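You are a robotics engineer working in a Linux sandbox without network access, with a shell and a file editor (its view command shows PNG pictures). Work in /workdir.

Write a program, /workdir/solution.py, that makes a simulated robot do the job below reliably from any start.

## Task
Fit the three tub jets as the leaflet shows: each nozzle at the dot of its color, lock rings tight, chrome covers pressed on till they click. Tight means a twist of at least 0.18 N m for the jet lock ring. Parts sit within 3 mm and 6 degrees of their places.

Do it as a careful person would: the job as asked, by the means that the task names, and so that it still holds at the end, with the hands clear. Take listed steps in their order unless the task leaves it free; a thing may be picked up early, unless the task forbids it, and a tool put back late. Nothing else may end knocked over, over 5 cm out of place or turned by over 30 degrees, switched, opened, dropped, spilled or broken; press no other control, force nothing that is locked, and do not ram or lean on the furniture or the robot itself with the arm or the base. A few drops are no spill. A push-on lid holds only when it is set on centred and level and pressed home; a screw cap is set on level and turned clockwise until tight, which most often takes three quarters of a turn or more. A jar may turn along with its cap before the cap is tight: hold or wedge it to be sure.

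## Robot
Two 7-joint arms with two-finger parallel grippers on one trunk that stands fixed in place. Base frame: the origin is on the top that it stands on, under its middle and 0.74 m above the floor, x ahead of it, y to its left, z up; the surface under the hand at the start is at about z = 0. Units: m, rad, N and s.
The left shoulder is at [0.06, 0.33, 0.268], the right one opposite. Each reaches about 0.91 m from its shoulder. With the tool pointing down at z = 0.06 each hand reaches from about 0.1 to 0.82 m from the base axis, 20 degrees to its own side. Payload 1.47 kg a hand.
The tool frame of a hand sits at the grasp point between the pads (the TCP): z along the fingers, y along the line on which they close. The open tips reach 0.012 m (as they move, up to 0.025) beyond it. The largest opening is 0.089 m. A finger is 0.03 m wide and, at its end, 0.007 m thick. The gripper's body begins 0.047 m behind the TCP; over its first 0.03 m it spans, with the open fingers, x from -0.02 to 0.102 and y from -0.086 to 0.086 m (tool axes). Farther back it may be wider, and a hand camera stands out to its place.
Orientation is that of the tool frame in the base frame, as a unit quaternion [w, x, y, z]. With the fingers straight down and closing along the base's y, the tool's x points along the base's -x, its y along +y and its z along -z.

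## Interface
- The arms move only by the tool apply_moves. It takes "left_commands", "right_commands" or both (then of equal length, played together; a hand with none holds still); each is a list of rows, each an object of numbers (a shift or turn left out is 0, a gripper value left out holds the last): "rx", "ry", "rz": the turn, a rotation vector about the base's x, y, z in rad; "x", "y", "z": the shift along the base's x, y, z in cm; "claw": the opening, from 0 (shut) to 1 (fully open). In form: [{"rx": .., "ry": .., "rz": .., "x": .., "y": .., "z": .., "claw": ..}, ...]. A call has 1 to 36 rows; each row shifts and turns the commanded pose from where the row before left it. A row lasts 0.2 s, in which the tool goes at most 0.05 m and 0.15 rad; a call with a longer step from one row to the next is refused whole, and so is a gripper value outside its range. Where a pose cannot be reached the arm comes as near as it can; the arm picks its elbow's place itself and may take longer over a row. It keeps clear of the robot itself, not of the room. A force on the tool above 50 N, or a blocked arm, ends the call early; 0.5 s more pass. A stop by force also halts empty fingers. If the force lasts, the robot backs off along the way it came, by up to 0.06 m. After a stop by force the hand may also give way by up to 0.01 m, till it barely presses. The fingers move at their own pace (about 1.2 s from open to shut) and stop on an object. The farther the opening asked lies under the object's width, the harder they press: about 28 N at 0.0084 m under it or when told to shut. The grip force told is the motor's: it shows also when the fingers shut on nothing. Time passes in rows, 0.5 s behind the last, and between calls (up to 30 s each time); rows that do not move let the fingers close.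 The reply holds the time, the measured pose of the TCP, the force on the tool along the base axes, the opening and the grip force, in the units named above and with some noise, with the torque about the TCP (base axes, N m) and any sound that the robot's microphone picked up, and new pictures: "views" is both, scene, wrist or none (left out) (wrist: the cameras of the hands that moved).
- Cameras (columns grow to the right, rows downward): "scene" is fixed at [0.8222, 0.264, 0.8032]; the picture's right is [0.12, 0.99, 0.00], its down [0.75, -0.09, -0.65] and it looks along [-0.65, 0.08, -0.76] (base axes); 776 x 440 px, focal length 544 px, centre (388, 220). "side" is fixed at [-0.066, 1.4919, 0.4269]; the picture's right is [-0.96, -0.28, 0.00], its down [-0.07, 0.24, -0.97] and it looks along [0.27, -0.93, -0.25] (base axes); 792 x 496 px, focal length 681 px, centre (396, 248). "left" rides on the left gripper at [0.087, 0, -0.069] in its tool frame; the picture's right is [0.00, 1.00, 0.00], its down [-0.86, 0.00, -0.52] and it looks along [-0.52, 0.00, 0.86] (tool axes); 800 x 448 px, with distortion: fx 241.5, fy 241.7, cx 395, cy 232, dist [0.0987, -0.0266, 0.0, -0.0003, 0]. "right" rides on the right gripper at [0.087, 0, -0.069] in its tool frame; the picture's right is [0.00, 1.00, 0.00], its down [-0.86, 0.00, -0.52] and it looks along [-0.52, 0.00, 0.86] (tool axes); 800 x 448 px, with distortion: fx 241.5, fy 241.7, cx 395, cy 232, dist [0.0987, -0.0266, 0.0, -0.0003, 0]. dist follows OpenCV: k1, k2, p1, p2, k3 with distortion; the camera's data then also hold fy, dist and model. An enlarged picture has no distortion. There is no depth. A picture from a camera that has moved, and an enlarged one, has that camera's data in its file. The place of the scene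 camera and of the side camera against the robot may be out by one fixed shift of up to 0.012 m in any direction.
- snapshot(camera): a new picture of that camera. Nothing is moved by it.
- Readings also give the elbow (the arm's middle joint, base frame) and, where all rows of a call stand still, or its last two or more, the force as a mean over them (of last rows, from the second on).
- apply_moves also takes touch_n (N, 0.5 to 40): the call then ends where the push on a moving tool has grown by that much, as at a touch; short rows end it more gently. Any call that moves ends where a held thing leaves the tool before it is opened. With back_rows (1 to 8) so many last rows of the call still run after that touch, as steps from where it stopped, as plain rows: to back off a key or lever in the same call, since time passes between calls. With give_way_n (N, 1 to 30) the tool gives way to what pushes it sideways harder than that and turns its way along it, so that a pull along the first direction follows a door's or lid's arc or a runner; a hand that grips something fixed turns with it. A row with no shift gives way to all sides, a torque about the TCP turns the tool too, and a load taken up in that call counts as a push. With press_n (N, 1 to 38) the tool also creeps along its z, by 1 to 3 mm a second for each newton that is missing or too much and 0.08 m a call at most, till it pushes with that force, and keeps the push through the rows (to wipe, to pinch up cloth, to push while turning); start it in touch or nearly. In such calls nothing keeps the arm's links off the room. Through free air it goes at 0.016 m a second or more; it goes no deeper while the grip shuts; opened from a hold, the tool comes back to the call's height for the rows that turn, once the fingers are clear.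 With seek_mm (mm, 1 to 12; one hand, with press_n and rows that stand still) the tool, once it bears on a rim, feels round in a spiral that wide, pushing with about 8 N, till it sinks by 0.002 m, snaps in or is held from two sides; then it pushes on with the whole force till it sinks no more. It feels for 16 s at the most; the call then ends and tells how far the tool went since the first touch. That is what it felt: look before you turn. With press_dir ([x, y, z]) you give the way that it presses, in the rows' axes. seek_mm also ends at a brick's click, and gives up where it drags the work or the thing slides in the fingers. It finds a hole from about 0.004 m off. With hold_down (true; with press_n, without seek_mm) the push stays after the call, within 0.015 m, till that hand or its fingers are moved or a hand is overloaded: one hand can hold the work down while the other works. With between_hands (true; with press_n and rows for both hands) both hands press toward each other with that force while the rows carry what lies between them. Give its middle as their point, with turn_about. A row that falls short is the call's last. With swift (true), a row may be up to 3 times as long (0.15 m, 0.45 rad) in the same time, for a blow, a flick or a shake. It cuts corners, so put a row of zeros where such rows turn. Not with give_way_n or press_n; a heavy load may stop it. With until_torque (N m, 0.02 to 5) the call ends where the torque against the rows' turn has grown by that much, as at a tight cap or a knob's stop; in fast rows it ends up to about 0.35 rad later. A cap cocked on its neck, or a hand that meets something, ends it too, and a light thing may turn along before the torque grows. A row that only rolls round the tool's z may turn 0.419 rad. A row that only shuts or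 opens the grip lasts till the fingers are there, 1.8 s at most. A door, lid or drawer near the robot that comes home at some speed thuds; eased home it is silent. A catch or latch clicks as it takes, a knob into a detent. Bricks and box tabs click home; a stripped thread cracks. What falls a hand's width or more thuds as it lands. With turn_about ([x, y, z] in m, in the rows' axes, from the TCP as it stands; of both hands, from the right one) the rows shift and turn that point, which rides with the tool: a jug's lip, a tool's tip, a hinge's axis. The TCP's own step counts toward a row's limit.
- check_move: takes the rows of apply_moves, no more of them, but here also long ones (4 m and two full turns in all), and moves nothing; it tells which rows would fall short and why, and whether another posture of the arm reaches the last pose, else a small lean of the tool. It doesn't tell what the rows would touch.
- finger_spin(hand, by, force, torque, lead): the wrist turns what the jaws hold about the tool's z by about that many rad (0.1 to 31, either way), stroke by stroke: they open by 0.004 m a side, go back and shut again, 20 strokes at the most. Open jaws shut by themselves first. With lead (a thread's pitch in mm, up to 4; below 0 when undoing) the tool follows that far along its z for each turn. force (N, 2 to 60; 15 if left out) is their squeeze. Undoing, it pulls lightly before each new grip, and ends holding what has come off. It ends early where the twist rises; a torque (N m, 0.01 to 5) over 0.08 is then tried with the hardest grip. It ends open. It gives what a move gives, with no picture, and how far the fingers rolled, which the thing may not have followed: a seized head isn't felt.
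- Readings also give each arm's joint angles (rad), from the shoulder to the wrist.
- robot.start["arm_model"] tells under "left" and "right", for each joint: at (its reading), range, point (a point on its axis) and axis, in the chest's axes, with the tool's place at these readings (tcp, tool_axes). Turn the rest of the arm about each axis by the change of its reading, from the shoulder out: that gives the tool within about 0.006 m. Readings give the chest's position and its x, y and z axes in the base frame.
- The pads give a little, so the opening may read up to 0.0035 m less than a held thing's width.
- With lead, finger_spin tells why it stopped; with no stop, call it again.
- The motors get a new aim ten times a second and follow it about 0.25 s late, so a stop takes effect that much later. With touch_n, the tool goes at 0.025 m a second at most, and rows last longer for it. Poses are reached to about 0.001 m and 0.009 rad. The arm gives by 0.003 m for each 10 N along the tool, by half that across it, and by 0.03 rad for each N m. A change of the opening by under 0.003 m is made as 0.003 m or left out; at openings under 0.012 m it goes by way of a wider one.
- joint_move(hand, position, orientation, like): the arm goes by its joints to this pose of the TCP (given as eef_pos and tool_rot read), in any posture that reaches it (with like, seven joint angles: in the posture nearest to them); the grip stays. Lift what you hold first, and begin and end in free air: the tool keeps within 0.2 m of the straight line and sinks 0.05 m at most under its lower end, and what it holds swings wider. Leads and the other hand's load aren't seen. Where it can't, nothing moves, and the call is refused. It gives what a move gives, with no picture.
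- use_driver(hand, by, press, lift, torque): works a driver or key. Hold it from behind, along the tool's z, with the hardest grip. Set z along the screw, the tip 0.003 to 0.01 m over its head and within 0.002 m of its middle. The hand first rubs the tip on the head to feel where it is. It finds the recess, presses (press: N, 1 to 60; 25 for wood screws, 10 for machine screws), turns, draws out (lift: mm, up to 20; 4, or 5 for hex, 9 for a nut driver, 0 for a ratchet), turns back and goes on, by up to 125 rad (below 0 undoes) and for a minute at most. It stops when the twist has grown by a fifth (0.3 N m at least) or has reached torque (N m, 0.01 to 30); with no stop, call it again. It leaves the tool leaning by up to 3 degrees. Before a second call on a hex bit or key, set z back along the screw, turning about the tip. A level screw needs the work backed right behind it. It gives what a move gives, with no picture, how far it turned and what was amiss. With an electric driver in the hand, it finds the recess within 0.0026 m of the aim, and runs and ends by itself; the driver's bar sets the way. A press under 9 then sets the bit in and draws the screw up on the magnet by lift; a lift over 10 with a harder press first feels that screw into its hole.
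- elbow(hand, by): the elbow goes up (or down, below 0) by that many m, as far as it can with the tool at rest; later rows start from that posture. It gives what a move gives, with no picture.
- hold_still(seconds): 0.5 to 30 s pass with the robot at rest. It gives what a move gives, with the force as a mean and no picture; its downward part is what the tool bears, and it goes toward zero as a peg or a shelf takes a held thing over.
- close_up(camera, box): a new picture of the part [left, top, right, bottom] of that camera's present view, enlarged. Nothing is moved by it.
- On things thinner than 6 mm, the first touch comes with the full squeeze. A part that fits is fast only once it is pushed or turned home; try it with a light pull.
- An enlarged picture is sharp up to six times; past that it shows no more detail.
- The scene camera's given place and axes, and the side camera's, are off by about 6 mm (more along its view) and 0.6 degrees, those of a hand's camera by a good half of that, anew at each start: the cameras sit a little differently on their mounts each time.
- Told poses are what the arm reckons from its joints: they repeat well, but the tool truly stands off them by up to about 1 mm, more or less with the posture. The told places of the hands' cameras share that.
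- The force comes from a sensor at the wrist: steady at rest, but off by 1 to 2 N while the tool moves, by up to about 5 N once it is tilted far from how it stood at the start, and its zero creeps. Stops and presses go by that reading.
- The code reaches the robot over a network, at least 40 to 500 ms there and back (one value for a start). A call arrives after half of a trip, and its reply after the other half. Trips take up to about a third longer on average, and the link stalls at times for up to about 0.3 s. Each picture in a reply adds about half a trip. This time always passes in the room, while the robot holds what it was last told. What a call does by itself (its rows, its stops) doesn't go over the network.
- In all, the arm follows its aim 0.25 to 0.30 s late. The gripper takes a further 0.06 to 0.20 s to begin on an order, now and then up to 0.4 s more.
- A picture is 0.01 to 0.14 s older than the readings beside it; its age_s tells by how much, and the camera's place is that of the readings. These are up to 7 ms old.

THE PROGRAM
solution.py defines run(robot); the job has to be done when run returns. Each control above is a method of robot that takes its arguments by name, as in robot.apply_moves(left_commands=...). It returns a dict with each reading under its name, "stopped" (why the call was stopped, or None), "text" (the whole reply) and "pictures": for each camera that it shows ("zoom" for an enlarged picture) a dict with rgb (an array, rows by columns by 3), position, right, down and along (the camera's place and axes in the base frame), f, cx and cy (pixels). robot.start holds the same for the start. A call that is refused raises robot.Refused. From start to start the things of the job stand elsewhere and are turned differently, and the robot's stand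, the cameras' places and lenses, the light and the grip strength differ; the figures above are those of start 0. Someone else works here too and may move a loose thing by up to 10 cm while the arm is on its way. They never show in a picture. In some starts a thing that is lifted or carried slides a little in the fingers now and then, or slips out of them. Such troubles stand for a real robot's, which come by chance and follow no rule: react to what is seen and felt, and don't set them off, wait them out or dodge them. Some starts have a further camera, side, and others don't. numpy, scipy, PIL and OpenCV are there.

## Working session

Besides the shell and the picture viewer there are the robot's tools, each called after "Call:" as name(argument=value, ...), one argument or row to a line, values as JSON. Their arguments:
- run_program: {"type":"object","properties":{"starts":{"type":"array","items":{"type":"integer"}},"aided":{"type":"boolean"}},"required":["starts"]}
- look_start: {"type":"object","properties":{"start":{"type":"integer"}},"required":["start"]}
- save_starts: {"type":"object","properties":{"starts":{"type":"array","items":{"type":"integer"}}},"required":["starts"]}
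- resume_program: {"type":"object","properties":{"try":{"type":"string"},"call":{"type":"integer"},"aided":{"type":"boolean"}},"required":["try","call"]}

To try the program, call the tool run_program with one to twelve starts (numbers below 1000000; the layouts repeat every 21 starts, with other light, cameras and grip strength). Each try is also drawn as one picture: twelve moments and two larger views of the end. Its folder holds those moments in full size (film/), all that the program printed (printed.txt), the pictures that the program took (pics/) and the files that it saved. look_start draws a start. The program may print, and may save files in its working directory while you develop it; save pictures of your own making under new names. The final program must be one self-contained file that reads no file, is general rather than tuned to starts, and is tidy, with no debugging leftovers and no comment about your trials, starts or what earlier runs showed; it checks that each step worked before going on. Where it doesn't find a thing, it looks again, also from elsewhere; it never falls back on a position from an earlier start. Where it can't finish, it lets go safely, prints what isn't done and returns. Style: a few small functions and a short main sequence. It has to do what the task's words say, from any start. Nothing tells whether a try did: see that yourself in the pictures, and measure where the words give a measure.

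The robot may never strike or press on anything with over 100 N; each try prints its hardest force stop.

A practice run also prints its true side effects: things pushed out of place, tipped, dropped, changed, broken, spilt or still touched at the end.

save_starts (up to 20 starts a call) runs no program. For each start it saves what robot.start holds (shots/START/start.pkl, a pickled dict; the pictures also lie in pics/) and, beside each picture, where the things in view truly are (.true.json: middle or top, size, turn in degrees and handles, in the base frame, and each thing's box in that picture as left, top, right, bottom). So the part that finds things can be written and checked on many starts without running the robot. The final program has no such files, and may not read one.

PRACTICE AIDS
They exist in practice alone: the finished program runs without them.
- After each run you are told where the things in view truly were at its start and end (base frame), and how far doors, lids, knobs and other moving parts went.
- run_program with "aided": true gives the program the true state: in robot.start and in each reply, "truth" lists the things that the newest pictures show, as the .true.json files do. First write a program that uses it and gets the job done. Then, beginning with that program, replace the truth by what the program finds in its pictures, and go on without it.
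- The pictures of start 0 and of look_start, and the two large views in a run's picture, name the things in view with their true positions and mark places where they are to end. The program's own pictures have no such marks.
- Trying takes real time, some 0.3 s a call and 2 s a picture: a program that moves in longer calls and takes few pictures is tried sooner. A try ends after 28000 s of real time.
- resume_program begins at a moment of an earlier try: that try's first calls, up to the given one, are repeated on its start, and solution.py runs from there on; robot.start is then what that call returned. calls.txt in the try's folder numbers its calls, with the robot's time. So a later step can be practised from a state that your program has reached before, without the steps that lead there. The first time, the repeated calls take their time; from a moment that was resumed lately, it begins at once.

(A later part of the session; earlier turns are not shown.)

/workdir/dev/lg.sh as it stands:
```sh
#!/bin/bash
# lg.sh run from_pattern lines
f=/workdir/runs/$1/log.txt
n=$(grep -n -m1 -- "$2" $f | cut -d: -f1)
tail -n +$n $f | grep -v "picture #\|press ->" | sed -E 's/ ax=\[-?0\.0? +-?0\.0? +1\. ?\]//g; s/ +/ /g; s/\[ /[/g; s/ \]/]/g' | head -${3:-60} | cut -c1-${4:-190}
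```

```bash
cd /workdir && dev/lg.sh 027_start28 "mount grey cover" 14 330; echo; dev/lg.sh 027_start30 "mount blue lock" 22 330; grep -h "50 N\|above" runs/027_start24/log.txt runs/027_start30/log.txt | cut -c1-300
```

```text
483 [1056.0] mount grey cover
486 [1060.3] scan 1.4s 
486 [1060.3] stand_up <cover [314.3 43.1 25.7] ax=[-0.02 -1. 0.] s=0.33>
487 [1060.3] best_grip -> (1.5544, 0.7854)
487 [1060.3] take <cover [314.3 43.1 25.7] ax=[-0.02 -1. 0.] s=0.33> 1.5544 0.7854
490 [1068.7] fit <cover [304.4 46.8 14.9] ax=[0.01 -1. 0.] s=0.07> moved [-9.9 3.6 -10.8]
490 [1068.7] take -> None
490 [1068.7] stand_up -> None
493 [1075.6] scan 1.6s 
495 [1080.6] scan 1.8s 
497 [1085.9] scan 2.2s <cover [157.8 398.8 27.4] ax=[1. 0. 0.] s=0.35>
497 [1085.9] stand_up <cover [157.8 398.8 27.4] ax=[1. 0. 0.] s=0.35>
497 [1085.9] best_grip -> None
498 [1085.9] best_grip -> (0.0004, -0.3000)

329 [709.5] mount blue lock ring
330 [711.1] apply p=[253.8 350.3 190.2] w=0.0239 ff=0.3 F=[-0.1, 0.3, 0.1] Tz=0.0 {'stops so far': '1, the hardest at 50 N'}
331 [713.9] apply p=[387.8 587.8 229.3] w=0.0239 ff=0.1 F=[-0.4, 0.5, -0.1] Tz=-0.01 {'stops so far': '1, the hardest at 50 N'}
332 [713.9] scan 1.3s <lock ring [403.9 600.4 8.6] s=0.71>
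333 [713.9] best_grip -> (0.6981, 0)
333 [713.9] take <lock ring [403.9 600.4 8.6] s=0.71> 0.6981 0
334 [717.1] apply p=[403.9 600. 190.3] w=0.058 ff=0.2 F=[-0.5, 0.3, 0.1] Tz=0.0 {'stops so far': '1, the hardest at 50 N'}
335 [718.7] apply p=[403.5 599.9 77.9] w=0.058 ff=0.1 F=[-0.1, 0.6, 0.0] Tz=-0.01 {'stops so far': '1, the hardest at 50 N'}
336 [718.7] fit <lock ring [400.4 610.5 9.9] s=0.00> moved [-3.4 10.1 1.3]
336 [718.7] take -> None
337 [720.7] apply p=[403.8 600.2 189.5] w=0.058 ff=0.1 F=[-0.3, 0.5, -0.1] Tz=-0.01 {'stops so far': '1, the hardest at 50 N'}
338 [722.0] apply p=[388.3 587.6 229.8] w=0.058 ff=0.0 F=[-0.2, 0.5, 0.0] Tz=0.0 {'stops so far': '1, the hardest at 50 N'}
339 [722.0] scan 1.3s 
340 [726.6] apply p=[250. 330.3 280.] w=0.058 ff=0.0 F=[0.2, 0.4, -0.1] Tz=-0.01 {'stops so far': '1, the hardest at 50 N'}
341 [726.6] scan 1.6s 
342 [731.5] apply p=[108.6 513.1 280.3] w=0.058 ff=0.0 F=[-0.2, 0.3, 0.0] Tz=-0.01 {'stops so far': '1, the hardest at 50 N'}
343 [731.5] scan 1.7s 
344 [735.9] apply p=[134.6 753.6 279.9] w=0.058 ff=0.1 F=[0.0, 0.1, 0.0] Tz=-0.01 {'stops so far': '1, the hardest at 50 N'}
345 [735.9] scan 1.5s <lock ring [159.8 671.1 22.5] ax=[1. 0. 0.] s=0.63>
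345 [735.9] stand_up <lock ring [159.8 671.1 22.5] ax=[1. 0. 0.] s=0.63>
346 [735.9] best_grip -> (-3.1391, 0.7854)
346 [735.9] take <lock ring [159.8 671.1 22.5] ax=[1. 0. 0.] s=0.63> -3.1391 0.7854
249 [ 395.3]   apply  p=[253.6 148.4  86.7] w=0.0395 ff=0.1 F=[0.4, 0.7, 0.9] Tz=0.01 row 2: the force on the tool passed its limit at 50 N (the readings are from after the stop) {'stops so far': '1, the hardest at 50 N'}
250 [ 396.1]   apply  p=[253.6 148.2  86.7] w=0.0395 ff=0.1 F=[0.3, 0.6, 0.2] Tz=0.0  {'stops so far': '1, the hardest at 50 N'}
251 [ 397.4]   apply  p=[253.4 148.6 134.7] w=0.0395 ff=0.1 F=[0.5, 0.5, 0.0] Tz=0.0  {'stops so far': '1, the hardest at 50 N'}
252 [ 400.6]   apply  p=[253.6 149.9 134.9] w=0.0395 ff=0.1 F=[0.4, 0.5, -0.1] Tz=0.0  {'stops so far': '1, the hardest at 50 N'}
253 [ 401.7]   apply  p=[253.1 150.2 105.8] w=0.0395 ff=0.0 F=[0.4, 0.3, 0.0] Tz=0.01  {'stops so far': '1, the hardest at 50 N'}
254 [ 404.7]   apply 4 p=[253.5 149.4  86.5] w=0.0395 ff=0.1 F=[0.1, 0.6, 0.9] Tz=0.01 row 12: touch {'stops so far': '1, the hardest at 50 N'}
255 [ 407.2]   apply ease p=[255.  149.2  85.3] w=0.0432 ff=8.3 F=[-6.8, 11.2, 29.3] Tz=0.0  {'stops so far': '1, the hardest at 50 N'}
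256 [ 408.1]   apply  p=[252.8 150.1 135.6] w=0.0395 ff=0.1 F=[0.0, 0.6, -0.3] Tz=0.0 row 2: the held thing left the tool {'stops so far': '1, the hardest at 50 N'}
257 [ 410.3]   apply  p=[248.6 -33.2 229.7] w=0.0395 ff=0.0 F=[0.3, 0.7, -0.2] Tz=0.01  {'stops so far': '1, the hardest at 50 N'}
260 [ 413.3]     apply  p=[257.3 -50.7 189.3] w=0.0577 ff=0.1 F=[0.4, 0.5, 0.1] Tz=0.0  {'stops so far': '1, the hardest at 50 N'}
261 [ 414.8]     apply  p=[257.9 -50.5  73.5] w=0.0577 ff=0.0 F=[0.6, 0.4, 0.0] Tz=0.0  {'stops so far': '1, the hardest at 50 N'}
263 [ 416.1]     apply  p=[258.  -50.6  53.4] w=0.0577 ff=0.1 F=[0.2, 0.7, -0.1] Tz=0.01  {'stops so far': '1, the hardest at 50 N'}
264 [ 417.9]     apply 5 p=[258.1 -50.1  33.5] w=0.0577 ff=0.0 F=[0.3, 0.6, 0.0] Tz=0.01  {'stops so far': '1, the hardest at 50 N'}
265 [ 419.4]     apply  p=[258.1 -50.4  34.3] w=0.0348 ff=2.3 F=[0.2, 0.4, 0.1] Tz=0.0  {'stops so far': '1, the hardest at 50 N'}
266 [ 420.6]     apply  p=[258.  -50.3  93.5] w=0.0348 ff=2.5 F=[0.3, 0.5, -0.1] Tz=0.0  {'stops so far': '1, the hardest at 50 N'}
267 [ 421.9]     apply  p=[258.4 -50.3 135.5] w=0.0348 ff=2.3 F=[0.1, 0.9, 0.3] Tz=0.0  {'stops so far': '1, the hardest at 50 N'}
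268 [ 424.5]     apply  p=[215.7 234.1 134.6] w=0.0348 ff=2.5 F=[0.3, 0.5, 0.0] Tz=0.0  {'stops so far': '1, the hardest at 50 N'}
269 [ 425.6]     apply  p=[215.7 234.  134.5] w=0.0348 ff=2.5 F=[0.4, 0.6, 0.0] Tz=0.0  {'stops so far': '1, the hardest at 50 N'}
271 [ 427.1]     apply  p=[253.8 250.5 135.4] w=0.0348 ff=3.1 F=[0.3, 0.4, -0.1] Tz=0.01  {'stops so far': '1, the hardest at 50 N'}
272 [ 429.5]     apply 3 p=[253.6 250.8 105.1] w=0.0489 ff=28.5 F=[0.4, 0.5, 0.0] Tz=0.0  {'stops so far': '1, the hardest at 50 N'}
273 [ 430.4]     apply  p=[253.6 250.8 105.2] w=0.0497 ff=27.7 F=[0.4, 0.6, 0.0] Tz=0.0  {'stops so far': '1, the hardest at 50 N'}
275 [ 431.7]     apply  p=[253.6 250.8 105.2] w=0.0497 ff=28.2 F=[0.4, 0.5, -0.1] Tz=0.0  {'stops so far': '1, the hardest at 50 N'}
276 [ 434.1]     apply 3 p=[254.3 250.   87. ] w=0.0497 ff=28.3 F=[0.9, 0.1, -1.5] Tz=0.01 row 9: touch {'stops so far': '1, the hardest at 50 N'}
277 [ 436.5]     apply ease p=[254.7 249.6  86.5] w=0.0497 ff=27.6 F=[0.1, 3.5, 8.2] Tz=0.0  {'stops so far': '1, the hardest at 50 N'}
278 [ 438.0]   apply  p=[254.7 249.6  86.4] w=0.0585 ff=0.0 F=[0.0, 0.5, 0.0] Tz=0.01  {'stops so far': '1, the hardest at 50 N'}
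279 [ 439.2]   apply  p=[252.7 250.6 131.8] w=0.0585 ff=0.0 F=[0.3, 0.7, 0.0] Tz=0.0  {'stops so far': '1, the hardest at 50 N'}
280 [ 440.3]   apply  p=[254.5 249.3 134.5] w=0.0585 ff=0.1 F=[0.4, 0.7, 0.0] Tz=0.0  {'stops so far': '1, the hardest at 50 N'}
281 [ 441.6]   apply  p=[254.6 249.3 134.5] w=0.0395 ff=0.0 F=[0.3, 0.7, -0.1] Tz=0.01  {'stops so far': '1, the hardest at 50 N'}
282 [ 442.7]   apply  p=[253.7 250.4 134.6] w=0.0395 ff=0.0 F=[0.3, 0.7, 0.0] Tz=0.0  {'stops so far': '1, the hardest at 50 N'}
283 [ 443.8]   apply  p=[253.2 250.3 105.1] w=0.0395 ff=0.0 F=[0.1, 0.6, 0.0] Tz=0.01  {'stops so far': '1, the hardest at 50 N'}
284 [ 445.5]   apply 4 p=[253.7 250.2  97.4] w=0.0393 ff=0.1 F=[-0.2, 0.8, 0.9] Tz=0.0 row 6: touch {'stops so far': '1, the hardest at 50 N'}
285 [ 446.6]   apply  p=[253.6 250.3 134.9] w=0.0395 ff=0.0 F=[0.2, 0.6, 0.0] Tz=0.01  {'stops so far': '1, the hardest at 50 N'}
286 [ 447.4]   apply  p=[253.8 250.2 134.9] w=0.0395 ff=0.0 F=[0.1, 0.5, 0.0] Tz=0.0  {'stops so far': '1, the hardest at 50 N'}
287 [ 448.5]   apply  p=[253.8 250.2 134.9] w=0.0395 ff=0.0 F=[0.2, 0.6, -0.1] Tz=0.0  {'stops so far': '1, the hardest at 50 N'}
288 [ 449.5]   apply  p=[253.7 249.9 105.2] w=0.0395 ff=0.0 F=[0.3, 0.4, 0.1] Tz=0.01  {'stops so far': '1, the hardest at 50 N'}
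289 [ 451.4]   apply 4 p=[254.2 249.7  97.4] w=0.0393 ff=0.0 F=[-0.3, 0.7, 0.9] Tz=-0.01 row 6: touch {'stops so far': '1, the hardest at 50 N'}
290 [ 453.9]   apply ease p=[254.9 248.8  94.7] w=0.0416 ff=6.1 F=[-8.7, 1.2, 19.8] Tz=-0.02  {'stops so far': '1, the hardest at 50 N'}
291 [ 454.8]   apply  p=[253.6 249.7 125.7] w=0.0395 ff=0.1 F=[0.5, 0.3, -0.1] Tz=0.01 row 3: the held thing left the tool {'stops so far': '1, the hardest at 50 N'}
292 [ 455.7]   apply  p=[253.8 249.5 125.8] w=0.0395 ff=0.2 F=[0.2, 0.4, 0.0] Tz=0.0  {'stops so far': '1, the hardest at 50 N'}
293 [ 456.7]   apply  p=[253.2 250.1 134.6] w=0.0395 ff=0.1 F=[0.2, 0.5, -0.1] Tz=0.0  {'stops so far': '1, the hardest at 50 N'}
294 [ 460.0]   apply  p=[253.8 250.  134.8] w=0.0395 ff=0.2 F=[0.1, 0.5, 0.0] Tz=0.0  {'stops so far': '1, the hardest at 50 N'}
295 [ 461.0]   apply  p=[252.9 250.1 105.2] w=0.0395 ff=0.0 F=[0.2, 0.6, 0.0] Tz=0.01  {'stops so far': '1, the hardest at 50 N'}
296 [ 463.1]   apply 4 p=[253.9 249.9  95.4] w=0.0395 ff=1.0 F=[-0.4, 0.6, 0.6] Tz=0.0 row 7: touch {'stops so far': '1, the hardest at 50 N'}
297 [ 465.5]   apply ease p=[255.2 249.8  93.3] w=0.0416 ff=6.9 F=[-7.5, 3.1, 18.5] Tz=-0.03  {'stops so far': '1, the hardest at 50 N'}
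298 [ 466.4]     apply  p=[252.9 250.  126.2] w=0.0395 ff=0.1 F=[0.2, 0.5, 0.1] Tz=0.0 row 3: the held thing left the tool {'stops so far': '1, the hardest at 50 N'}
299 [ 467.9]     apply  p=[253.1 250.  126.2] w=0.0723 ff=0.1 F=[0.1, 0.4, 0.0] Tz=0.0  {'stops so far': '1, the hardest at 50 N'}
300 [ 468.9]     apply  p=[252.4 250.2 135.5] w=0.0723 ff=0.2 F=[0.2, 0.6, -0.1] Tz=0.0  {'stops so far': '1, the hardest at 50 N'}
301 [ 472.2]     apply  p=[254.  249.9 134.9] w=0.0723 ff=0.1 F=[0.3, 0.6, 0.0] Tz=0.01  {'stops so far': '1, the hardest at 50 N'}
302 [ 473.2]     apply  p=[253.6 250.4 107.6] w=0.0723 ff=0.1 F=[0.4, 0.5, 0.1] Tz=0.01  {'stops so far': '1, the hardest at 50 N'}
303 [ 475.5]     apply 5 p=[254.4 250.3  82.4] w=0.0723 ff=0.0 F=[0.2, 0.6, 0.0] Tz=0.01  {'stops so far': '1, the hardest at 50 N'}
304 [ 476.9]     apply  p=[254.7 249.9  82.7] w=0.0497 ff=3.1 F=[1.2, -1.8, 0.3] Tz=0.01  {'stops so far': '1, the hardest at 50 N'}
305 [ 478.0]     apply  p=[254.1 250.3  81.9] w=0.0585 ff=0.0 F=[0.2, 0.4, 0.0] Tz=0.0  {'stops so far': '1, the hardest at 50 N'}
306 [ 479.4]     apply  p=[253.5 250.5 135. ] w=0.0585 ff=0.0 F=[0.2, 0.6, 0.0] Tz=0.0  {'stops so far': '1, the hardest at 50 N'}
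307 [ 480.6]     apply  p=[254.5 250.1 135.1] w=0.0723 ff=0.0 F=[0.3, 0.6, 0.0] Tz=0.0  {'stops so far': '1, the hardest at 50 N'}
308 [ 483.9]     apply  p=[254.8 250.2 135.2] w=0.0723 ff=0.0 F=[0.3, 0.5, 0.0] Tz=0.01  {'stops so far': '1, the hardest at 50 N'}
309 [ 484.9]     apply  p=[252.8 250.7 107.3] w=0.0723 ff=0.1 F=[0.2, 0.4, 0.1] Tz=0.01  {'stops so far': '1, the hardest at 50 N'}
310 [ 487.1]     apply 5 p=[254.  250.   81.8] w=0.0723 ff=0.0 F=[0.2, 0.5, 0.2] Tz=0.01  {'stops so far': '1, the hardest at 50 N'}
311 [ 488.6]     apply  p=[254.2 250.1  81.9] w=0.0497 ff=3.0 F=[1.0, 1.0, 0.2] Tz=-0.01  {'stops so far': '1, the hardest at 50 N'}
312 [ 489.7]     apply  p=[254.1 250.1  81.8] w=0.0585 ff=0.0 F=[0.2, 0.6, 0.1] Tz=0.0  {'stops so far': '1, the hardest at 50 N'}
313 [ 490.9]   apply  p=[254.1 250.6 135.1] w=0.0585 ff=0.2 F=[0.2, 0.5, -0.2] Tz=0.0  {'stops so far': '1, the hardest at 50 N'}
314 [ 492.2]   apply  p=[254.1 250.5 135.1] w=0.0393 ff=0.0 F=[0.4, 0.4, -0.1] Tz=0.0  {'stops so far': '1, the hardest at 50 N'}
315 [ 495.4]   apply  p=[254.1 250.2 134.4] w=0.0393 ff=0.0 F=[0.2, 0.5, 0.0] Tz=0.0  {'stops so far': '1, the hardest at 50 N'}
316 [ 496.5]   apply  p=[253.7 250.  105.7] w=0.0393 ff=0.1 F=[0.2, 0.5, -0.1] Tz=0.01  {'stops so far': '1, the hardest at 50 N'}
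317 [ 498.8]   apply 4 p=[254.4 250.   94. ] w=0.0395 ff=0.0 F=[-0.2, 0.7, 0.5] Tz=0.02 row 8: touch {'stops so far': '1, the hardest at 50 N'}
318 [ 501.2]   apply ease p=[255.6 248.3  85.5] w=0.0429 ff=8.6 F=[-10.1, 3.4, 28.5] Tz=0.03  {'stops so far': '1, the hardest at 50 N'}
319 [ 502.2]   apply  p=[253.7 250.1 122.5] w=0.0393 ff=0.1 F=[0.2, 0.4, -0.1] Tz=0.0 row 3: the held thing left the tool {'stops so far': '1, the hardest at 50 N'}
320 [ 503.1]   apply  p=[253.8 250.  122.3] w=0.0393 ff=0.1 F=[0.2, 0.4, -0.2] Tz=0.0  {'stops so far': '1, the hardest at 50 N'}
321 [ 504.2]   apply  p=[253.1 250.  134.9] w=0.0393 ff=0.0 F=[0.1, 0.3, 0.1] Tz=0.0  {'stops so far': '1, the hardest at 50 N'}
322 [ 507.4]   apply  p=[253.4 249.9 135. ] w=0.0393 ff=0.0 F=[0.4, 0.5, 0.0] Tz=0.01  {'stops so far': '1, the hardest at 50 N'}
323 [ 508.5]   apply  p=[253.6 249.9 105.5] w=0.0393 ff=0.1 F=[0.3, 0.7, 0.0] Tz=0.0  {'stops so far': '1, the hardest at 50 N'}
324 [ 511.5]   apply 4 p=[253.4 250.   86.5] w=0.0393 ff=0.1 F=[-0.1, 0.9, 1.0] Tz=0.01 row 12: touch {'stops so far': '1, the hardest at 50 N'}
325 [ 513.9]   apply ease p=[255.3 250.3  85.5] w=0.0429 ff=9.1 F=[-11.7, 7.1, 30.1] Tz=-0.04  {'stops so far': '1, the hardest at 50 N'}
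326 [ 514.9]   apply  p=[253.2 250.6 125.1] w=0.0393 ff=0.0 F=[0.1, 0.5, -0.2] Tz=0.0 row 2: the held thing left the tool {'stops so far': '1, the hardest at 50 N'}
327 [ 517.9]   apply  p=[384.8 411.9 229.1] w=0.0393 ff=0.1 F=[0.2, 0.5, 0.1] Tz=0.01  {'stops so far': '1, the hardest at 50 N'}
330 [ 520.9]     apply  p=[374.5 330.5 189.8] w=0.0585 ff=0.1 F=[0.3, 0.6, 0.1] Tz=0.0  {'stops so far': '1, the hardest at 50 N'}
331 [ 522.4]     apply  p=[374.3 330.9  79.1] w=0.0585 ff=0.1 F=[0.3, 0.4, 0.0] Tz=0.01  {'stops so far': '1, the hardest at 50 N'}
333 [ 523.7]     apply  p=[375.  329.9  58.8] w=0.0585 ff=0.1 F=[0.4, 0.5, 0.2] Tz=0.0  {'stops so far': '1, the hardest at 50 N'}
334 [ 526.0]     apply 5 p=[375.  329.8  33.7] w=0.0585 ff=0.1 F=[0.2, 0.5, 0.2] Tz=0.01  {'stops so far': '1, the hardest at 50 N'}
335 [ 528.0]     apply  p=[375.  329.7  33.8] w=0.0476 ff=27.0 F=[0.2, 0.5, 0.3] Tz=0.01  {'stops so far': '1, the hardest at 50 N'}
336 [ 529.2]     apply  p=[375.  329.5  99.2] w=0.0476 ff=27.4 F=[0.3, 0.3, 0.0] Tz=0.0  {'stops so far': '1, the hardest at 50 N'}
337 [ 530.5]     apply  p=[375.  329.4 141.1] w=0.0476 ff=26.7 F=[0.2, 0.5, -0.2] Tz=0.0  {'stops so far': '1, the hardest at 50 N'}
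338 [ 532.7]     apply  p=[228.4 318.7 140.5] w=0.0476 ff=26.6 F=[0.2, 0.3, 0.0] Tz=0.01  {'stops so far': '1, the hardest at 50 N'}
341 [ 534.5]     apply  p=[254.3 350.5 140.4] w=0.0476 ff=26.7 F=[0.0, 0.2, -0.2] Tz=0.0  {'stops so far': '1, the hardest at 50 N'}
342 [ 538.6]     apply 3 p=[254.1 350.1  94.9] w=0.0476 ff=27.2 F=[0.5, 0.4, 0.6] Tz=0.0 row 18: touch {'stops so far': '1, the hardest at 50 N'}
343 [ 541.0]     apply ease p=[254.1 349.9  94.9] w=0.0476 ff=26.8 F=[0.4, 3.2, 4.1] Tz=0.01  {'stops so far': '1, the hardest at 50 N'}
344 [ 542.7]   apply  p=[254.  349.9  94.9] w=0.0577 ff=0.1 F=[0.0, 0.2, 0.1] Tz=0.0  {'stops so far': '1, the hardest at 50 N'}
345 [ 544.0]   apply  p=[252.7 349.9 132.7] w=0.0577 ff=0.1 F=[0.0, 0.5, -0.1] Tz=0.0  {'stops so far': '1, the hardest at 50 N'}
346 [ 545.0]   apply  p=[253.8 349.7 134.8] w=0.0577 ff=0.1 F=[-0.1, 0.5, -0.1] Tz=0.0  {'stops so far': '1, the hardest at 50 N'}
347 [ 546.5]   apply  p=[253.8 349.7 134.7] w=0.0237 ff=0.0 F=[0.0, 0.5, -0.1] Tz=0.0  {'stops so far': '1, the hardest at 50 N'}
348 [ 547.5]   apply  p=[253.8 349.7 134.7] w=0.0237 ff=0.0 F=[0.0, 0.5, -0.1] Tz=0.0  {'stops so far': '1, the hardest at 50 N'}
349 [ 548.6]   apply  p=[254.  349.7 121.2] w=0.0237 ff=0.1 F=[0.1, 0.5, 0.1] Tz=0.01  {'stops so far': '1, the hardest at 50 N'}
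350 [ 550.9]   apply 4 p=[253.7 349.6 108.5] w=0.0237 ff=0.0 F=[-0.3, 0.4, 0.8] Tz=0.0 row 8: touch {'stops so far': '1, the hardest at 50 N'}
351 [ 551.9]   apply  p=[253.8 349.9 134.5] w=0.0237 ff=0.1 F=[0.2, 0.4, 0.1] Tz=0.0  {'stops so far': '1, the hardest at 50 N'}
< truncated lines 131-443 >
...Tz=0.0  {'stops so far': '1, the hardest at 50 N'}
324 [ 697.4]   finge  p=[254.1 350.4  90.8] w=0.0708 ff=0.0 F=[-0.1, 0.5, 0.0] Tz=-0.01 the twist at the wrist rose to the torque asked for {'stops so far': '1, the hardest at 50 N', 'fingers rolled': 18.867, 'strokes': 8}
325 [ 698.7]   apply  p=[253.5 350.6 135.1] w=0.0708 ff=0.1 F=[-0.2, 0.2, 0.3] Tz=-0.01  {'stops so far': '1, the hardest at 50 N'}
326 [ 700.5]   apply  p=[253.6 350.6 135.1] w=0.0239 ff=0.2 F=[-0.4, 0.1, 0.2] Tz=-0.01  {'stops so far': '1, the hardest at 50 N'}
327 [ 705.0]   apply  p=[253.9 350.1 135.3] w=0.0239 ff=0.0 F=[-0.3, 0.2, -0.1] Tz=-0.01  {'stops so far': '1, the hardest at 50 N'}
328 [ 706.2]   apply  p=[253.9 350.7 121.1] w=0.0239 ff=0.0 F=[-0.3, 0.4, 0.0] Tz=0.0  {'stops so far': '1, the hardest at 50 N'}
329 [ 709.5]   apply 4 p=[254.2 350.5 102.2] w=0.0239 ff=0.2 F=[-0.6, 0.0, 0.9] Tz=0.0 row 12: touch {'stops so far': '1, the hardest at 50 N'}
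330 [ 711.1]   apply  p=[253.8 350.3 190.2] w=0.0239 ff=0.3 F=[-0.1, 0.3, 0.1] Tz=0.0  {'stops so far': '1, the hardest at 50 N'}
331 [ 713.9]   apply  p=[387.8 587.8 229.3] w=0.0239 ff=0.1 F=[-0.4, 0.5, -0.1] Tz=-0.01  {'stops so far': '1, the hardest at 50 N'}
334 [ 717.1]     apply  p=[403.9 600.  190.3] w=0.058 ff=0.2 F=[-0.5, 0.3, 0.1] Tz=0.0  {'stops so far': '1, the hardest at 50 N'}
335 [ 718.7]     apply  p=[403.5 599.9  77.9] w=0.058 ff=0.1 F=[-0.1, 0.6, 0.0] Tz=-0.01  {'stops so far': '1, the hardest at 50 N'}
337 [ 720.7]   apply  p=[403.8 600.2 189.5] w=0.058 ff=0.1 F=[-0.3, 0.5, -0.1] Tz=-0.01  {'stops so far': '1, the hardest at 50 N'}
338 [ 722.0]   apply  p=[388.3 587.6 229.8] w=0.058 ff=0.0 F=[-0.2, 0.5, 0.0] Tz=0.0  {'stops so far': '1, the hardest at 50 N'}
340 [ 726.6]   apply  p=[250.  330.3 280. ] w=0.058 ff=0.0 F=[0.2, 0.4, -0.1] Tz=-0.01  {'stops so far': '1, the hardest at 50 N'}
342 [ 731.5]   apply  p=[108.6 513.1 280.3] w=0.058 ff=0.0 F=[-0.2, 0.3, 0.0] Tz=-0.01  {'stops so far': '1, the hardest at 50 N'}
344 [ 735.9]   apply  p=[134.6 753.6 279.9] w=0.058 ff=0.1 F=[0.0, 0.1, 0.0] Tz=-0.01  {'stops so far': '1, the hardest at 50 N'}
347 [ 741.7]       apply  p=[188.  671.1 190.4] w=0.058 ff=0.0 F=[-0.3, -0.1, 0.4] Tz=-0.01  {'stops so far': '1, the hardest at 50 N'}
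348 [ 743.3]       apply  p=[188.1 671.4 101.1] w=0.058 ff=0.1 F=[-0.3, 0.0, 0.2] Tz=0.0  {'stops so far': '1, the hardest at 50 N'}
350 [ 745.3]   apply  p=[188.4 671.4 190.4] w=0.058 ff=0.1 F=[-0.6, -0.2, 0.1] Tz=-0.02  {'stops so far': '1, the hardest at 50 N'}
351 [ 749.2]   apply  p=[161.6 652.5 230.9] w=0.058 ff=0.0 F=[-0.1, 0.2, -0.1] Tz=-0.01  {'stops so far': '1, the hardest at 50 N'}
353 [ 754.3]   apply  p=[249.2 330.6 279.3] w=0.058 ff=0.1 F=[-0.1, 0.3, 0.2] Tz=-0.01  {'stops so far': '1, the hardest at 50 N'}
355 [ 759.0]   apply  p=[108.7 513.4 279.7] w=0.058 ff=0.0 F=[-0.4, 0.2, 0.1] Tz=-0.01  {'stops so far': '1, the hardest at 50 N'}
357 [ 763.4]   apply  p=[134.8 753.6 280.1] w=0.058 ff=0.0 F=[0.0, 0.4, 0.1] Tz=0.0  {'stops so far': '1, the hardest at 50 N'}
360 [ 769.3]       apply  p=[188.4 673.6 189.9] w=0.058 ff=0.0 F=[-0.6, -0.3, 0.3] Tz=-0.03  {'stops so far': '1, the hardest at 50 N'}
361 [ 770.9]       apply  p=[188.3 673.4 107.4] w=0.058 ff=0.0 F=[-0.6, -0.4, 0.3] Tz=-0.03  {'stops so far': '1, the hardest at 50 N'}
363 [ 772.9]   apply  p=[188.8 673.4 190.5] w=0.058 ff=0.1 F=[-0.6, -0.3, 0.0] Tz=-0.02  {'stops so far': '1, the hardest at 50 N'}
364 [ 776.9]   apply  p=[161.5 654.8 231.4] w=0.058 ff=0.0 F=[-0.3, 0.4, 0.3] Tz=-0.01  {'stops so far': '1, the hardest at 50 N'}
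366 [ 782.0]   apply  p=[249.7 330.  279.9] w=0.058 ff=0.2 F=[-0.8, 0.8, 0.0] Tz=-0.01  {'stops so far': '1, the hardest at 50 N'}
368 [ 786.8]   apply  p=[108.8 513.6 280.5] w=0.058 ff=0.2 F=[-0.5, 0.2, 0.1] Tz=0.0  {'stops so far': '1, the hardest at 50 N'}
370 [ 791.2]   apply  p=[134.7 753.9 280. ] w=0.058 ff=0.0 F=[-0.5, 0.1, 0.3] Tz=-0.01  {'stops so far': '1, the hardest at 50 N'}
373 [ 797.2]       apply  p=[188.7 670.4 190.3] w=0.058 ff=0.0 F=[-0.4, -0.5, -0.1] Tz=-0.04  {'stops so far': '1, the hardest at 50 N'}
374 [ 798.8]       apply  p=[188.7 670.3  98.3] w=0.058 ff=0.0 F=[-0.6, -0.2, 0.4] Tz=-0.02  {'stops so far': '1, the hardest at 50 N'}
376 [ 800.8]   apply  p=[188.1 670.4 190. ] w=0.058 ff=0.0 F=[-0.7, -0.3, 0.1] Tz=-0.04  {'stops so far': '1, the hardest at 50 N'}
377 [ 804.8]   apply  p=[161.  651.2 230.6] w=0.058 ff=0.0 F=[-0.4, 0.0, 0.3] Tz=-0.01  {'stops so far': '1, the hardest at 50 N'}
379 [ 809.8]   apply  p=[249.8 329.8 280.2] w=0.058 ff=0.1 F=[-0.4, 0.1, 0.1] Tz=0.0  {'stops so far': '1, the hardest at 50 N'}
381 [ 814.7]   apply  p=[109.1 513.5 280.1] w=0.058 ff=0.0 F=[-0.2, 0.0, 0.5] Tz=0.0  {'stops so far': '1, the hardest at 50 N'}
383 [ 819.1]   apply  p=[135.1 753.9 280.4] w=0.058 ff=0.1 F=[-0.4, 0.2, 0.5] Tz=0.0  {'stops so far': '1, the hardest at 50 N'}
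386 [ 825.8]       apply  p=[187.8 678.8 190.7] w=0.058 ff=0.0 F=[-0.6, -0.2, 0.5] Tz=-0.03  {'stops so far': '1, the hardest at 50 N'}
387 [ 827.2]       apply  p=[188.4 678.7 117.5] w=0.058 ff=0.0 F=[-0.7, -0.6, 0.2] Tz=-0.06  {'stops so far': '1, the hardest at 50 N'}
389 [ 829.8]   apply  p=[189.2 678.5 190. ] w=0.058 ff=0.0 F=[-0.8, -0.6, 0.4] Tz=-0.06  {'stops so far': '1, the hardest at 50 N'}
390 [ 833.7]   apply  p=[161.6 658.9 230.3] w=0.058 ff=0.0 F=[-0.5, 0.2, 0.2] Tz=-0.01  {'stops so far': '1, the hardest at 50 N'}
392 [ 838.7]   apply  p=[249.7 329.8 281.2] w=0.058 ff=0.1 F=[-0.3, 0.0, 0.5] Tz=0.0  {'stops so far': '1, the hardest at 50 N'}
394 [ 843.6]   apply  p=[109.7 513.5 279.9] w=0.058 ff=0.1 F=[-0.3, 0.1, 0.2] Tz=0.0  {'stops so far': '1, the hardest at 50 N'}
396 [ 847.9]   apply  p=[134.9 754.  280.1] w=0.058 ff=0.0 F=[0.1, 0.1, 0.5] Tz=0.0  {'stops so far': '1, the hardest at 50 N'}
399 [ 853.2]       apply  p=[176.9 644.9 189.6] w=0.058 ff=0.1 F=[-0.5, 0.3, 0.6] Tz=0.0  {'stops so far': '1, the hardest at 50 N'}
400 [ 854.7]       apply  p=[176.8 643.9 100.9] w=0.058 ff=0.1 F=[-0.1, 0.0, 0.4] Tz=0.0  {'stops so far': '1, the hardest at 50 N'}
402 [ 856.8]   apply  p=[176.4 643.8 189.9] w=0.058 ff=0.1 F=[-0.4, 0.4, 0.6] Tz=-0.01  {'stops so far': '1, the hardest at 50 N'}
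403 [ 859.5]   apply  p=[161.  625.3 229.7] w=0.058 ff=0.0 F=[-0.3, 0.1, 0.3] Tz=-0.01  {'stops so far': '1, the hardest at 50 N'}
406 [ 865.5]       apply  p=[188.4 677.8 188.7] w=0.058 ff=0.2 F=[-0.6, -0.3, 0.4] Tz=-0.03  {'stops so far': '1, the hardest at 50 N'}
407 [ 866.8]       apply  p=[187.5 677.6 113.7] w=0.058 ff=0.0 F=[-0.4, -0.4, 0.6] Tz=-0.04  {'stops so far': '1, the hardest at 50 N'}
409 [ 868.7]   apply  p=[187.3 677.3 190.1] w=0.058 ff=0.0 F=[-0.6, -0.4, 0.6] Tz=-0.04  {'stops so far': '1, the hardest at 50 N'}
410 [ 872.6]   apply  p=[161.3 658.5 230.8] w=0.058 ff=0.0 F=[-0.4, 0.1, 0.4] Tz=0.0  {'stops so far': '1, the hardest at 50 N'}
412 [ 877.8]   apply  p=[249.9 330.2 279.6] w=0.058 ff=0.1 F=[-0.5, 0.2, 0.5] Tz=0.0  {'stops so far': '1, the hardest at 50 N'}
414 [ 882.6]   apply  p=[108.9 513.6 279.6] w=0.058 ff=0.1 F=[-0.2, -0.1, 0.5] Tz=-0.01  {'stops so far': '1, the hardest at 50 N'}
416 [ 886.9]   apply  p=[134.7 753.3 279.5] w=0.058 ff=0.0 F=[-0.5, 0.0, 0.3] Tz=0.0  {'stops so far': '1, the hardest at 50 N'}
419 [ 893.7]       apply  p=[188.7 660.2 189.7] w=0.058 ff=0.1 F=[-0.6, -0.5, 0.5] Tz=-0.06  {'stops so far': '1, the hardest at 50 N'}
420 [ 895.3]       apply  p=[188.2 659.9 108. ] w=0.058 ff=0.1 F=[-0.7, -0.3, 0.3] Tz=-0.04  {'stops so far': '1, the hardest at 50 N'}
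422 [ 897.2]   apply  p=[187.9 659.8 190.2] w=0.058 ff=0.1 F=[-0.4, 0.0, 0.4] Tz=-0.01  {'stops so far': '1, the hardest at 50 N'}
423 [ 903.2]   apply  p=[383.5 283.5 230.7] w=0.058 ff=0.1 F=[-0.4, 0.1, 0.3] Tz=-0.01  {'stops so far': '1, the hardest at 50 N'}
426 [ 907.5]     apply  p=[403.1 280.  189.5] w=0.0692 ff=0.0 F=[-0.4, 0.1, 0.3] Tz=0.0  {'stops so far': '1, the hardest at 50 N'}
427 [ 909.1]     apply  p=[403.5 280.2  89.4] w=0.0692 ff=0.1 F=[-0.3, 0.1, 0.5] Tz=0.0  {'stops so far': '1, the hardest at 50 N'}
429 [ 910.6]     apply  p=[403.  279.5  69.1] w=0.0692 ff=0.0 F=[-0.5, 0.2, 0.2] Tz=0.0  {'stops so far': '1, the hardest at 50 N'}
430 [ 913.6]     apply 5 p=[402.9 279.9  31. ] w=0.0692 ff=0.2 F=[-0.4, 0.1, 0.4] Tz=0.0  {'stops so far': '1, the hardest at 50 N'}
431 [ 915.7]     apply  p=[403.  279.8  31.2] w=0.0552 ff=27.8 F=[-0.6, 0.2, 0.8] Tz=0.0  {'stops so far': '1, the hardest at 50 N'}
432 [ 917.9]     apply  p=[403.9 280.6 108.9] w=0.0552 ff=27.5 F=[-0.2, 0.2, 0.2] Tz=-0.01  {'stops so far': '1, the hardest at 50 N'}
433 [ 919.0]     apply  p=[404.1 280.3 139.6] w=0.0552 ff=27.2 F=[-0.3, 0.2, 0.1] Tz=-0.01  {'stops so far': '1, the hardest at 50 N'}
434 [ 922.2]     apply  p=[217.9 234.2 140.1] w=0.0552 ff=28.0 F=[-0.4, 0.0, 0.4] Tz=-0.01  {'stops so far': '1, the hardest at 50 N'}
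437 [ 924.4]     apply  p=[254.6 250.5 139.6] w=0.0552 ff=27.9 F=[-0.5, 0.3, 0.2] Tz=0.0  {'stops so far': '1, the hardest at 50 N'}
438 [ 929.1]     apply 3 p=[254.9 250.9  85.2] w=0.0552 ff=27.0 F=[-0.6, -0.2, 0.0] Tz=-0.02 row 20: touch {'stops so far': '1, the hardest at 50 N'}
439 [ 931.7]     apply ease p=[254.2 250.1  82.5] w=0.0552 ff=28.0 F=[-1.7, -0.2, 6.1] Tz=0.0  {'stops so far': '1, the hardest at 50 N'}
440 [ 933.5]   apply  p=[254.2 250.2  82.6] w=0.0692 ff=0.1 F=[-0.3, 0.4, 0.4] Tz=0.0  {'stops so far': '1, the hardest at 50 N'}
441 [ 934.8]   apply  p=[253.9 250.9 133.3] w=0.0692 ff=0.1 F=[-0.3, 0.3, 0.4] Tz=-0.01  {'stops so far': '1, the hardest at 50 N'}
442 [ 936.0]   apply  p=[253.8 250.7 134.4] w=0.0692 ff=0.2 F=[-0.5, 0.2, 0.4] Tz=-0.01  {'stops so far': '1, the hardest at 50 N'}
443 [ 937.8]   apply  p=[253.8 250.8 134.3] w=0.0237 ff=0.0 F=[-0.4, 0.1, 0.1] Tz=-0.01  {'stops so far': '1, the hardest at 50 N'}
444 [ 938.9]   apply  p=[254.7 250.  135.4] w=0.0237 ff=0.0 F=[-0.4, 0.3, 0.3] Tz=-0.01  {'stops so far': '1, the hardest at 50 N'}
445 [ 940.1]   apply  p=[254.7 249.9 128.9] w=0.0237 ff=0.0 F=[-0.4, 0.4, 0.4] Tz=0.0  {'stops so far': '1, the hardest at 50 N'}
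446 [ 943.1]   apply 4 p=[255.  249.7 110.8] w=0.0237 ff=0.0 F=[-0.3, 0.4, 0.9] Tz=0.0 row 12: touch {'stops so far': '1, the hardest at 50 N'}
447 [ 944.3]   apply  p=[255.3 249.6 134.7] w=0.0237 ff=0.1 F=[-0.1, 0.5, 0.3] Tz=0.0  {'stops so far': '1, the hardest at 50 N'}
448 [ 945.3]   apply  p=[255.2 249.6 134.6] w=0.0237 ff=0.0 F=[-0.2, 0.3, 0.2] Tz=-0.01  {'stops so far': '1, the hardest at 50 N'}
449 [ 946.4]   apply  p=[254.7 249.8 134.5] w=0.0237 ff=0.0 F=[-0.5, 0.1, 0.4] Tz=-0.01  {'stops so far': '1, the hardest at 50 N'}
450 [ 947.7]   apply  p=[254.1 250.3 129.1] w=0.0237 ff=0.0 F=[-0.5, 0.2, 0.6] Tz=0.0  {'stops so far': '1, the hardest at 50 N'}
451 [ 950.7]   apply 4 p=[254.8 249.8 110.6] w=0.0237 ff=0.1 F=[-0.6, 0.4, 1.3] Tz=-0.01 row 12: touch {'stops so far': '1, the hardest at 50 N'}
452 [ 954.2]   apply ease p=[255.5 247.7 109.2] w=0.0196 ff=10.4 F=[-10.1, 3.3, 36.6] Tz=-0.11  {'heard': 'snap', 'stops so far': '1, the hardest at 50 N'}
453 [ 955.4]   apply  p=[254.  250.4 122. ] w=0.0244 ff=0.0 F=[-0.1, 0.3, 0.4] Tz=-0.01  {'stops so far': '1, the hardest at 50 N'}
454 [ 956.8]   apply  p=[254.1 250.1 190.7] w=0.0244 ff=0.1 F=[-0.5, 0.3, 0.2] Tz=-0.01  {'stops so far': '1, the hardest at 50 N'}
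455 [ 959.1]   apply  p=[387.4 217.1 229.8] w=0.0244 ff=0.0 F=[-0.6, 0.4, 0.3] Tz=-0.01  {'stops so far': '1, the hardest at 50 N'}
458 [ 962.5]     apply  p=[405.1 210.4 190. ] w=0.0685 ff=0.0 F=[-0.3, 0.1, 0.3] Tz=0.0  {'stops so far': '1, the hardest at 50 N'}
459 [ 964.1]     apply  p=[405.  210.5  89.1] w=0.0685 ff=0.2 F=[-0.5, 0.4, 0.8] Tz=0.0  {'stops so far': '1, the hardest at 50 N'}
461 [ 965.7]     apply  p=[405.6 210.   68.7] w=0.0685 ff=0.1 F=[-0.5, 0.3, 0.7] Tz=0.0  {'stops so far': '1, the hardest at 50 N'}
462 [ 968.7]     apply 5 p=[406.2 210.3  31. ] w=0.0685 ff=0.1 F=[-0.5, 0.2, 0.5] Tz=0.0  {'stops so far': '1, the hardest at 50 N'}
463 [ 970.8]     apply  p=[406.2 210.3  31.1] w=0.0568 ff=26.9 F=[-0.5, 0.1, 0.8] Tz=0.0  {'stops so far': '1, the hardest at 50 N'}
464 [ 972.1]     apply  p=[405.5 210.6 109.7] w=0.0568 ff=27.1 F=[-0.5, 0.0, 0.4] Tz=-0.01  {'stops so far': '1, the hardest at 50 N'}
465 [ 973.3]     apply  p=[405.9 210.2 139. ] w=0.0568 ff=27.1 F=[-0.4, 0.1, 0.4] Tz=-0.01  {'stops so far': '1, the hardest at 50 N'}
466 [ 976.1]     apply  p=[228.7 318.5 138.4] w=0.0568 ff=26.9 F=[-0.4, 0.0, 0.3] Tz=0.0  {'stops so far': '1, the hardest at 50 N'}
469 [ 979.1]     apply  p=[255.1 350.4 139.4] w=0.0568 ff=27.3 F=[-0.4, 0.3, 0.6] Tz=0.0  {'stops so far': '1, the hardest at 50 N'}
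470 [ 984.1]     apply 3 p=[255.5 350.7  85.5] w=0.0568 ff=26.8 F=[-0.6, 0.3, 0.4] Tz=0.0 row 20: touch {'stops so far': '1, the hardest at 50 N'}
471 [ 986.7]     apply ease p=[255.4 350.7  82.1] w=0.0568 ff=26.5 F=[0.1, 1.1, 5.2] Tz=-0.01  {'stops so far': '1, the hardest at 50 N'}
472 [ 988.5]   apply  p=[255.4 350.7  82.2] w=0.0687 ff=0.1 F=[-0.6, 0.5, 0.5] Tz=0.0  {'stops so far': '1, the hardest at 50 N'}
473 [ 989.9]   apply  p=[254.  351.3 132.4] w=0.0687 ff=0.2 F=[-0.4, 0.0, 0.0] Tz=-0.01  {'stops so far': '1, the hardest at 50 N'}
474 [ 991.1]   apply  p=[255.8 350.9 134.4] w=0.0687 ff=0.0 F=[-0.5, 0.6, 0.7] Tz=-0.01  {'stops so far': '1, the hardest at 50 N'}
475 [ 992.9]   apply  p=[255.8 350.9 134.4] w=0.0244 ff=0.0 F=[-0.6, 0.2, 0.8] Tz=0.0  {'stops so far': '1, the hardest at 50 N'}
476 [ 994.0]   apply  p=[254.8 350.3 135.6] w=0.0244 ff=0.0 F=[-0.5, 0.4, 0.4] Tz=0.0  {'stops so far': '1, the hardest at 50 N'}
477 [ 995.1]   apply  p=[254.8 349.8 129.3] w=0.0244 ff=0.1 F=[-0.4, 0.5, 0.5] Tz=0.0  {'stops so far': '1, the hardest at 50 N'}
478 [ 998.1]   apply 4 p=[254.9 349.9 110.5] w=0.0244 ff=0.1 F=[-0.6, 0.2, 0.9] Tz=0.0 row 11: touch {'stops so far': '1, the hardest at 50 N'}
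479 [ 999.3]   apply  p=[254.7 349.7 134.9] w=0.0244 ff=0.1 F=[-0.5, 0.3, 0.7] Tz=0.0  {'stops so far': '1, the hardest at 50 N'}
480 [1000.3]   apply  p=[254.7 349.7 134.8] w=0.0244 ff=0.1 F=[-0.4, 0.4, 0.7] Tz=-0.01  {'stops so far': '1, the hardest at 50 N'}
481 [1001.5]   apply  p=[254.7 349.7 134.8] w=0.0244 ff=0.1 F=[-0.3, 0.3, 0.6] Tz=-0.01  {'stops so far': '1, the hardest at 50 N'}
482 [1002.6]   apply  p=[254.2 350.6 129. ] w=0.0244 ff=0.0 F=[-0.4, 0.4, 0.7] Tz=0.0  {'stops so far': '1, the hardest at 50 N'}
483 [1005.7]   apply 4 p=[254.6 350.5 110.5] w=0.0244 ff=0.0 F=[-0.7, 0.4, 1.2] Tz=0.0 row 12: touch {'stops so far': '1, the hardest at 50 N'}
484 [1008.8]   apply ease p=[257.4 348.6 108.2] w=0.0284 ff=5.1 F=[-8.7, -4.3, 28.2] Tz=0.09  {'heard': 'snap', 'stops so far': '1, the hardest at 50 N'}
485 [1009.7]   apply  p=[254.5 350.5 123.9] w=0.0239 ff=0.0 F=[-0.4, 0.4, 0.7] Tz=0.0 row 2: the held thing left the tool {'stops so far': '1, the hardest at 50 N'}
486 [1011.5] apply  p=[253.9 350.6 250. ] w=0.0239 ff=0.1 F=[-0.6, 0.4, 0.5] Tz=-0.01  {'stops so far': '1, the hardest at 50 N'}
```

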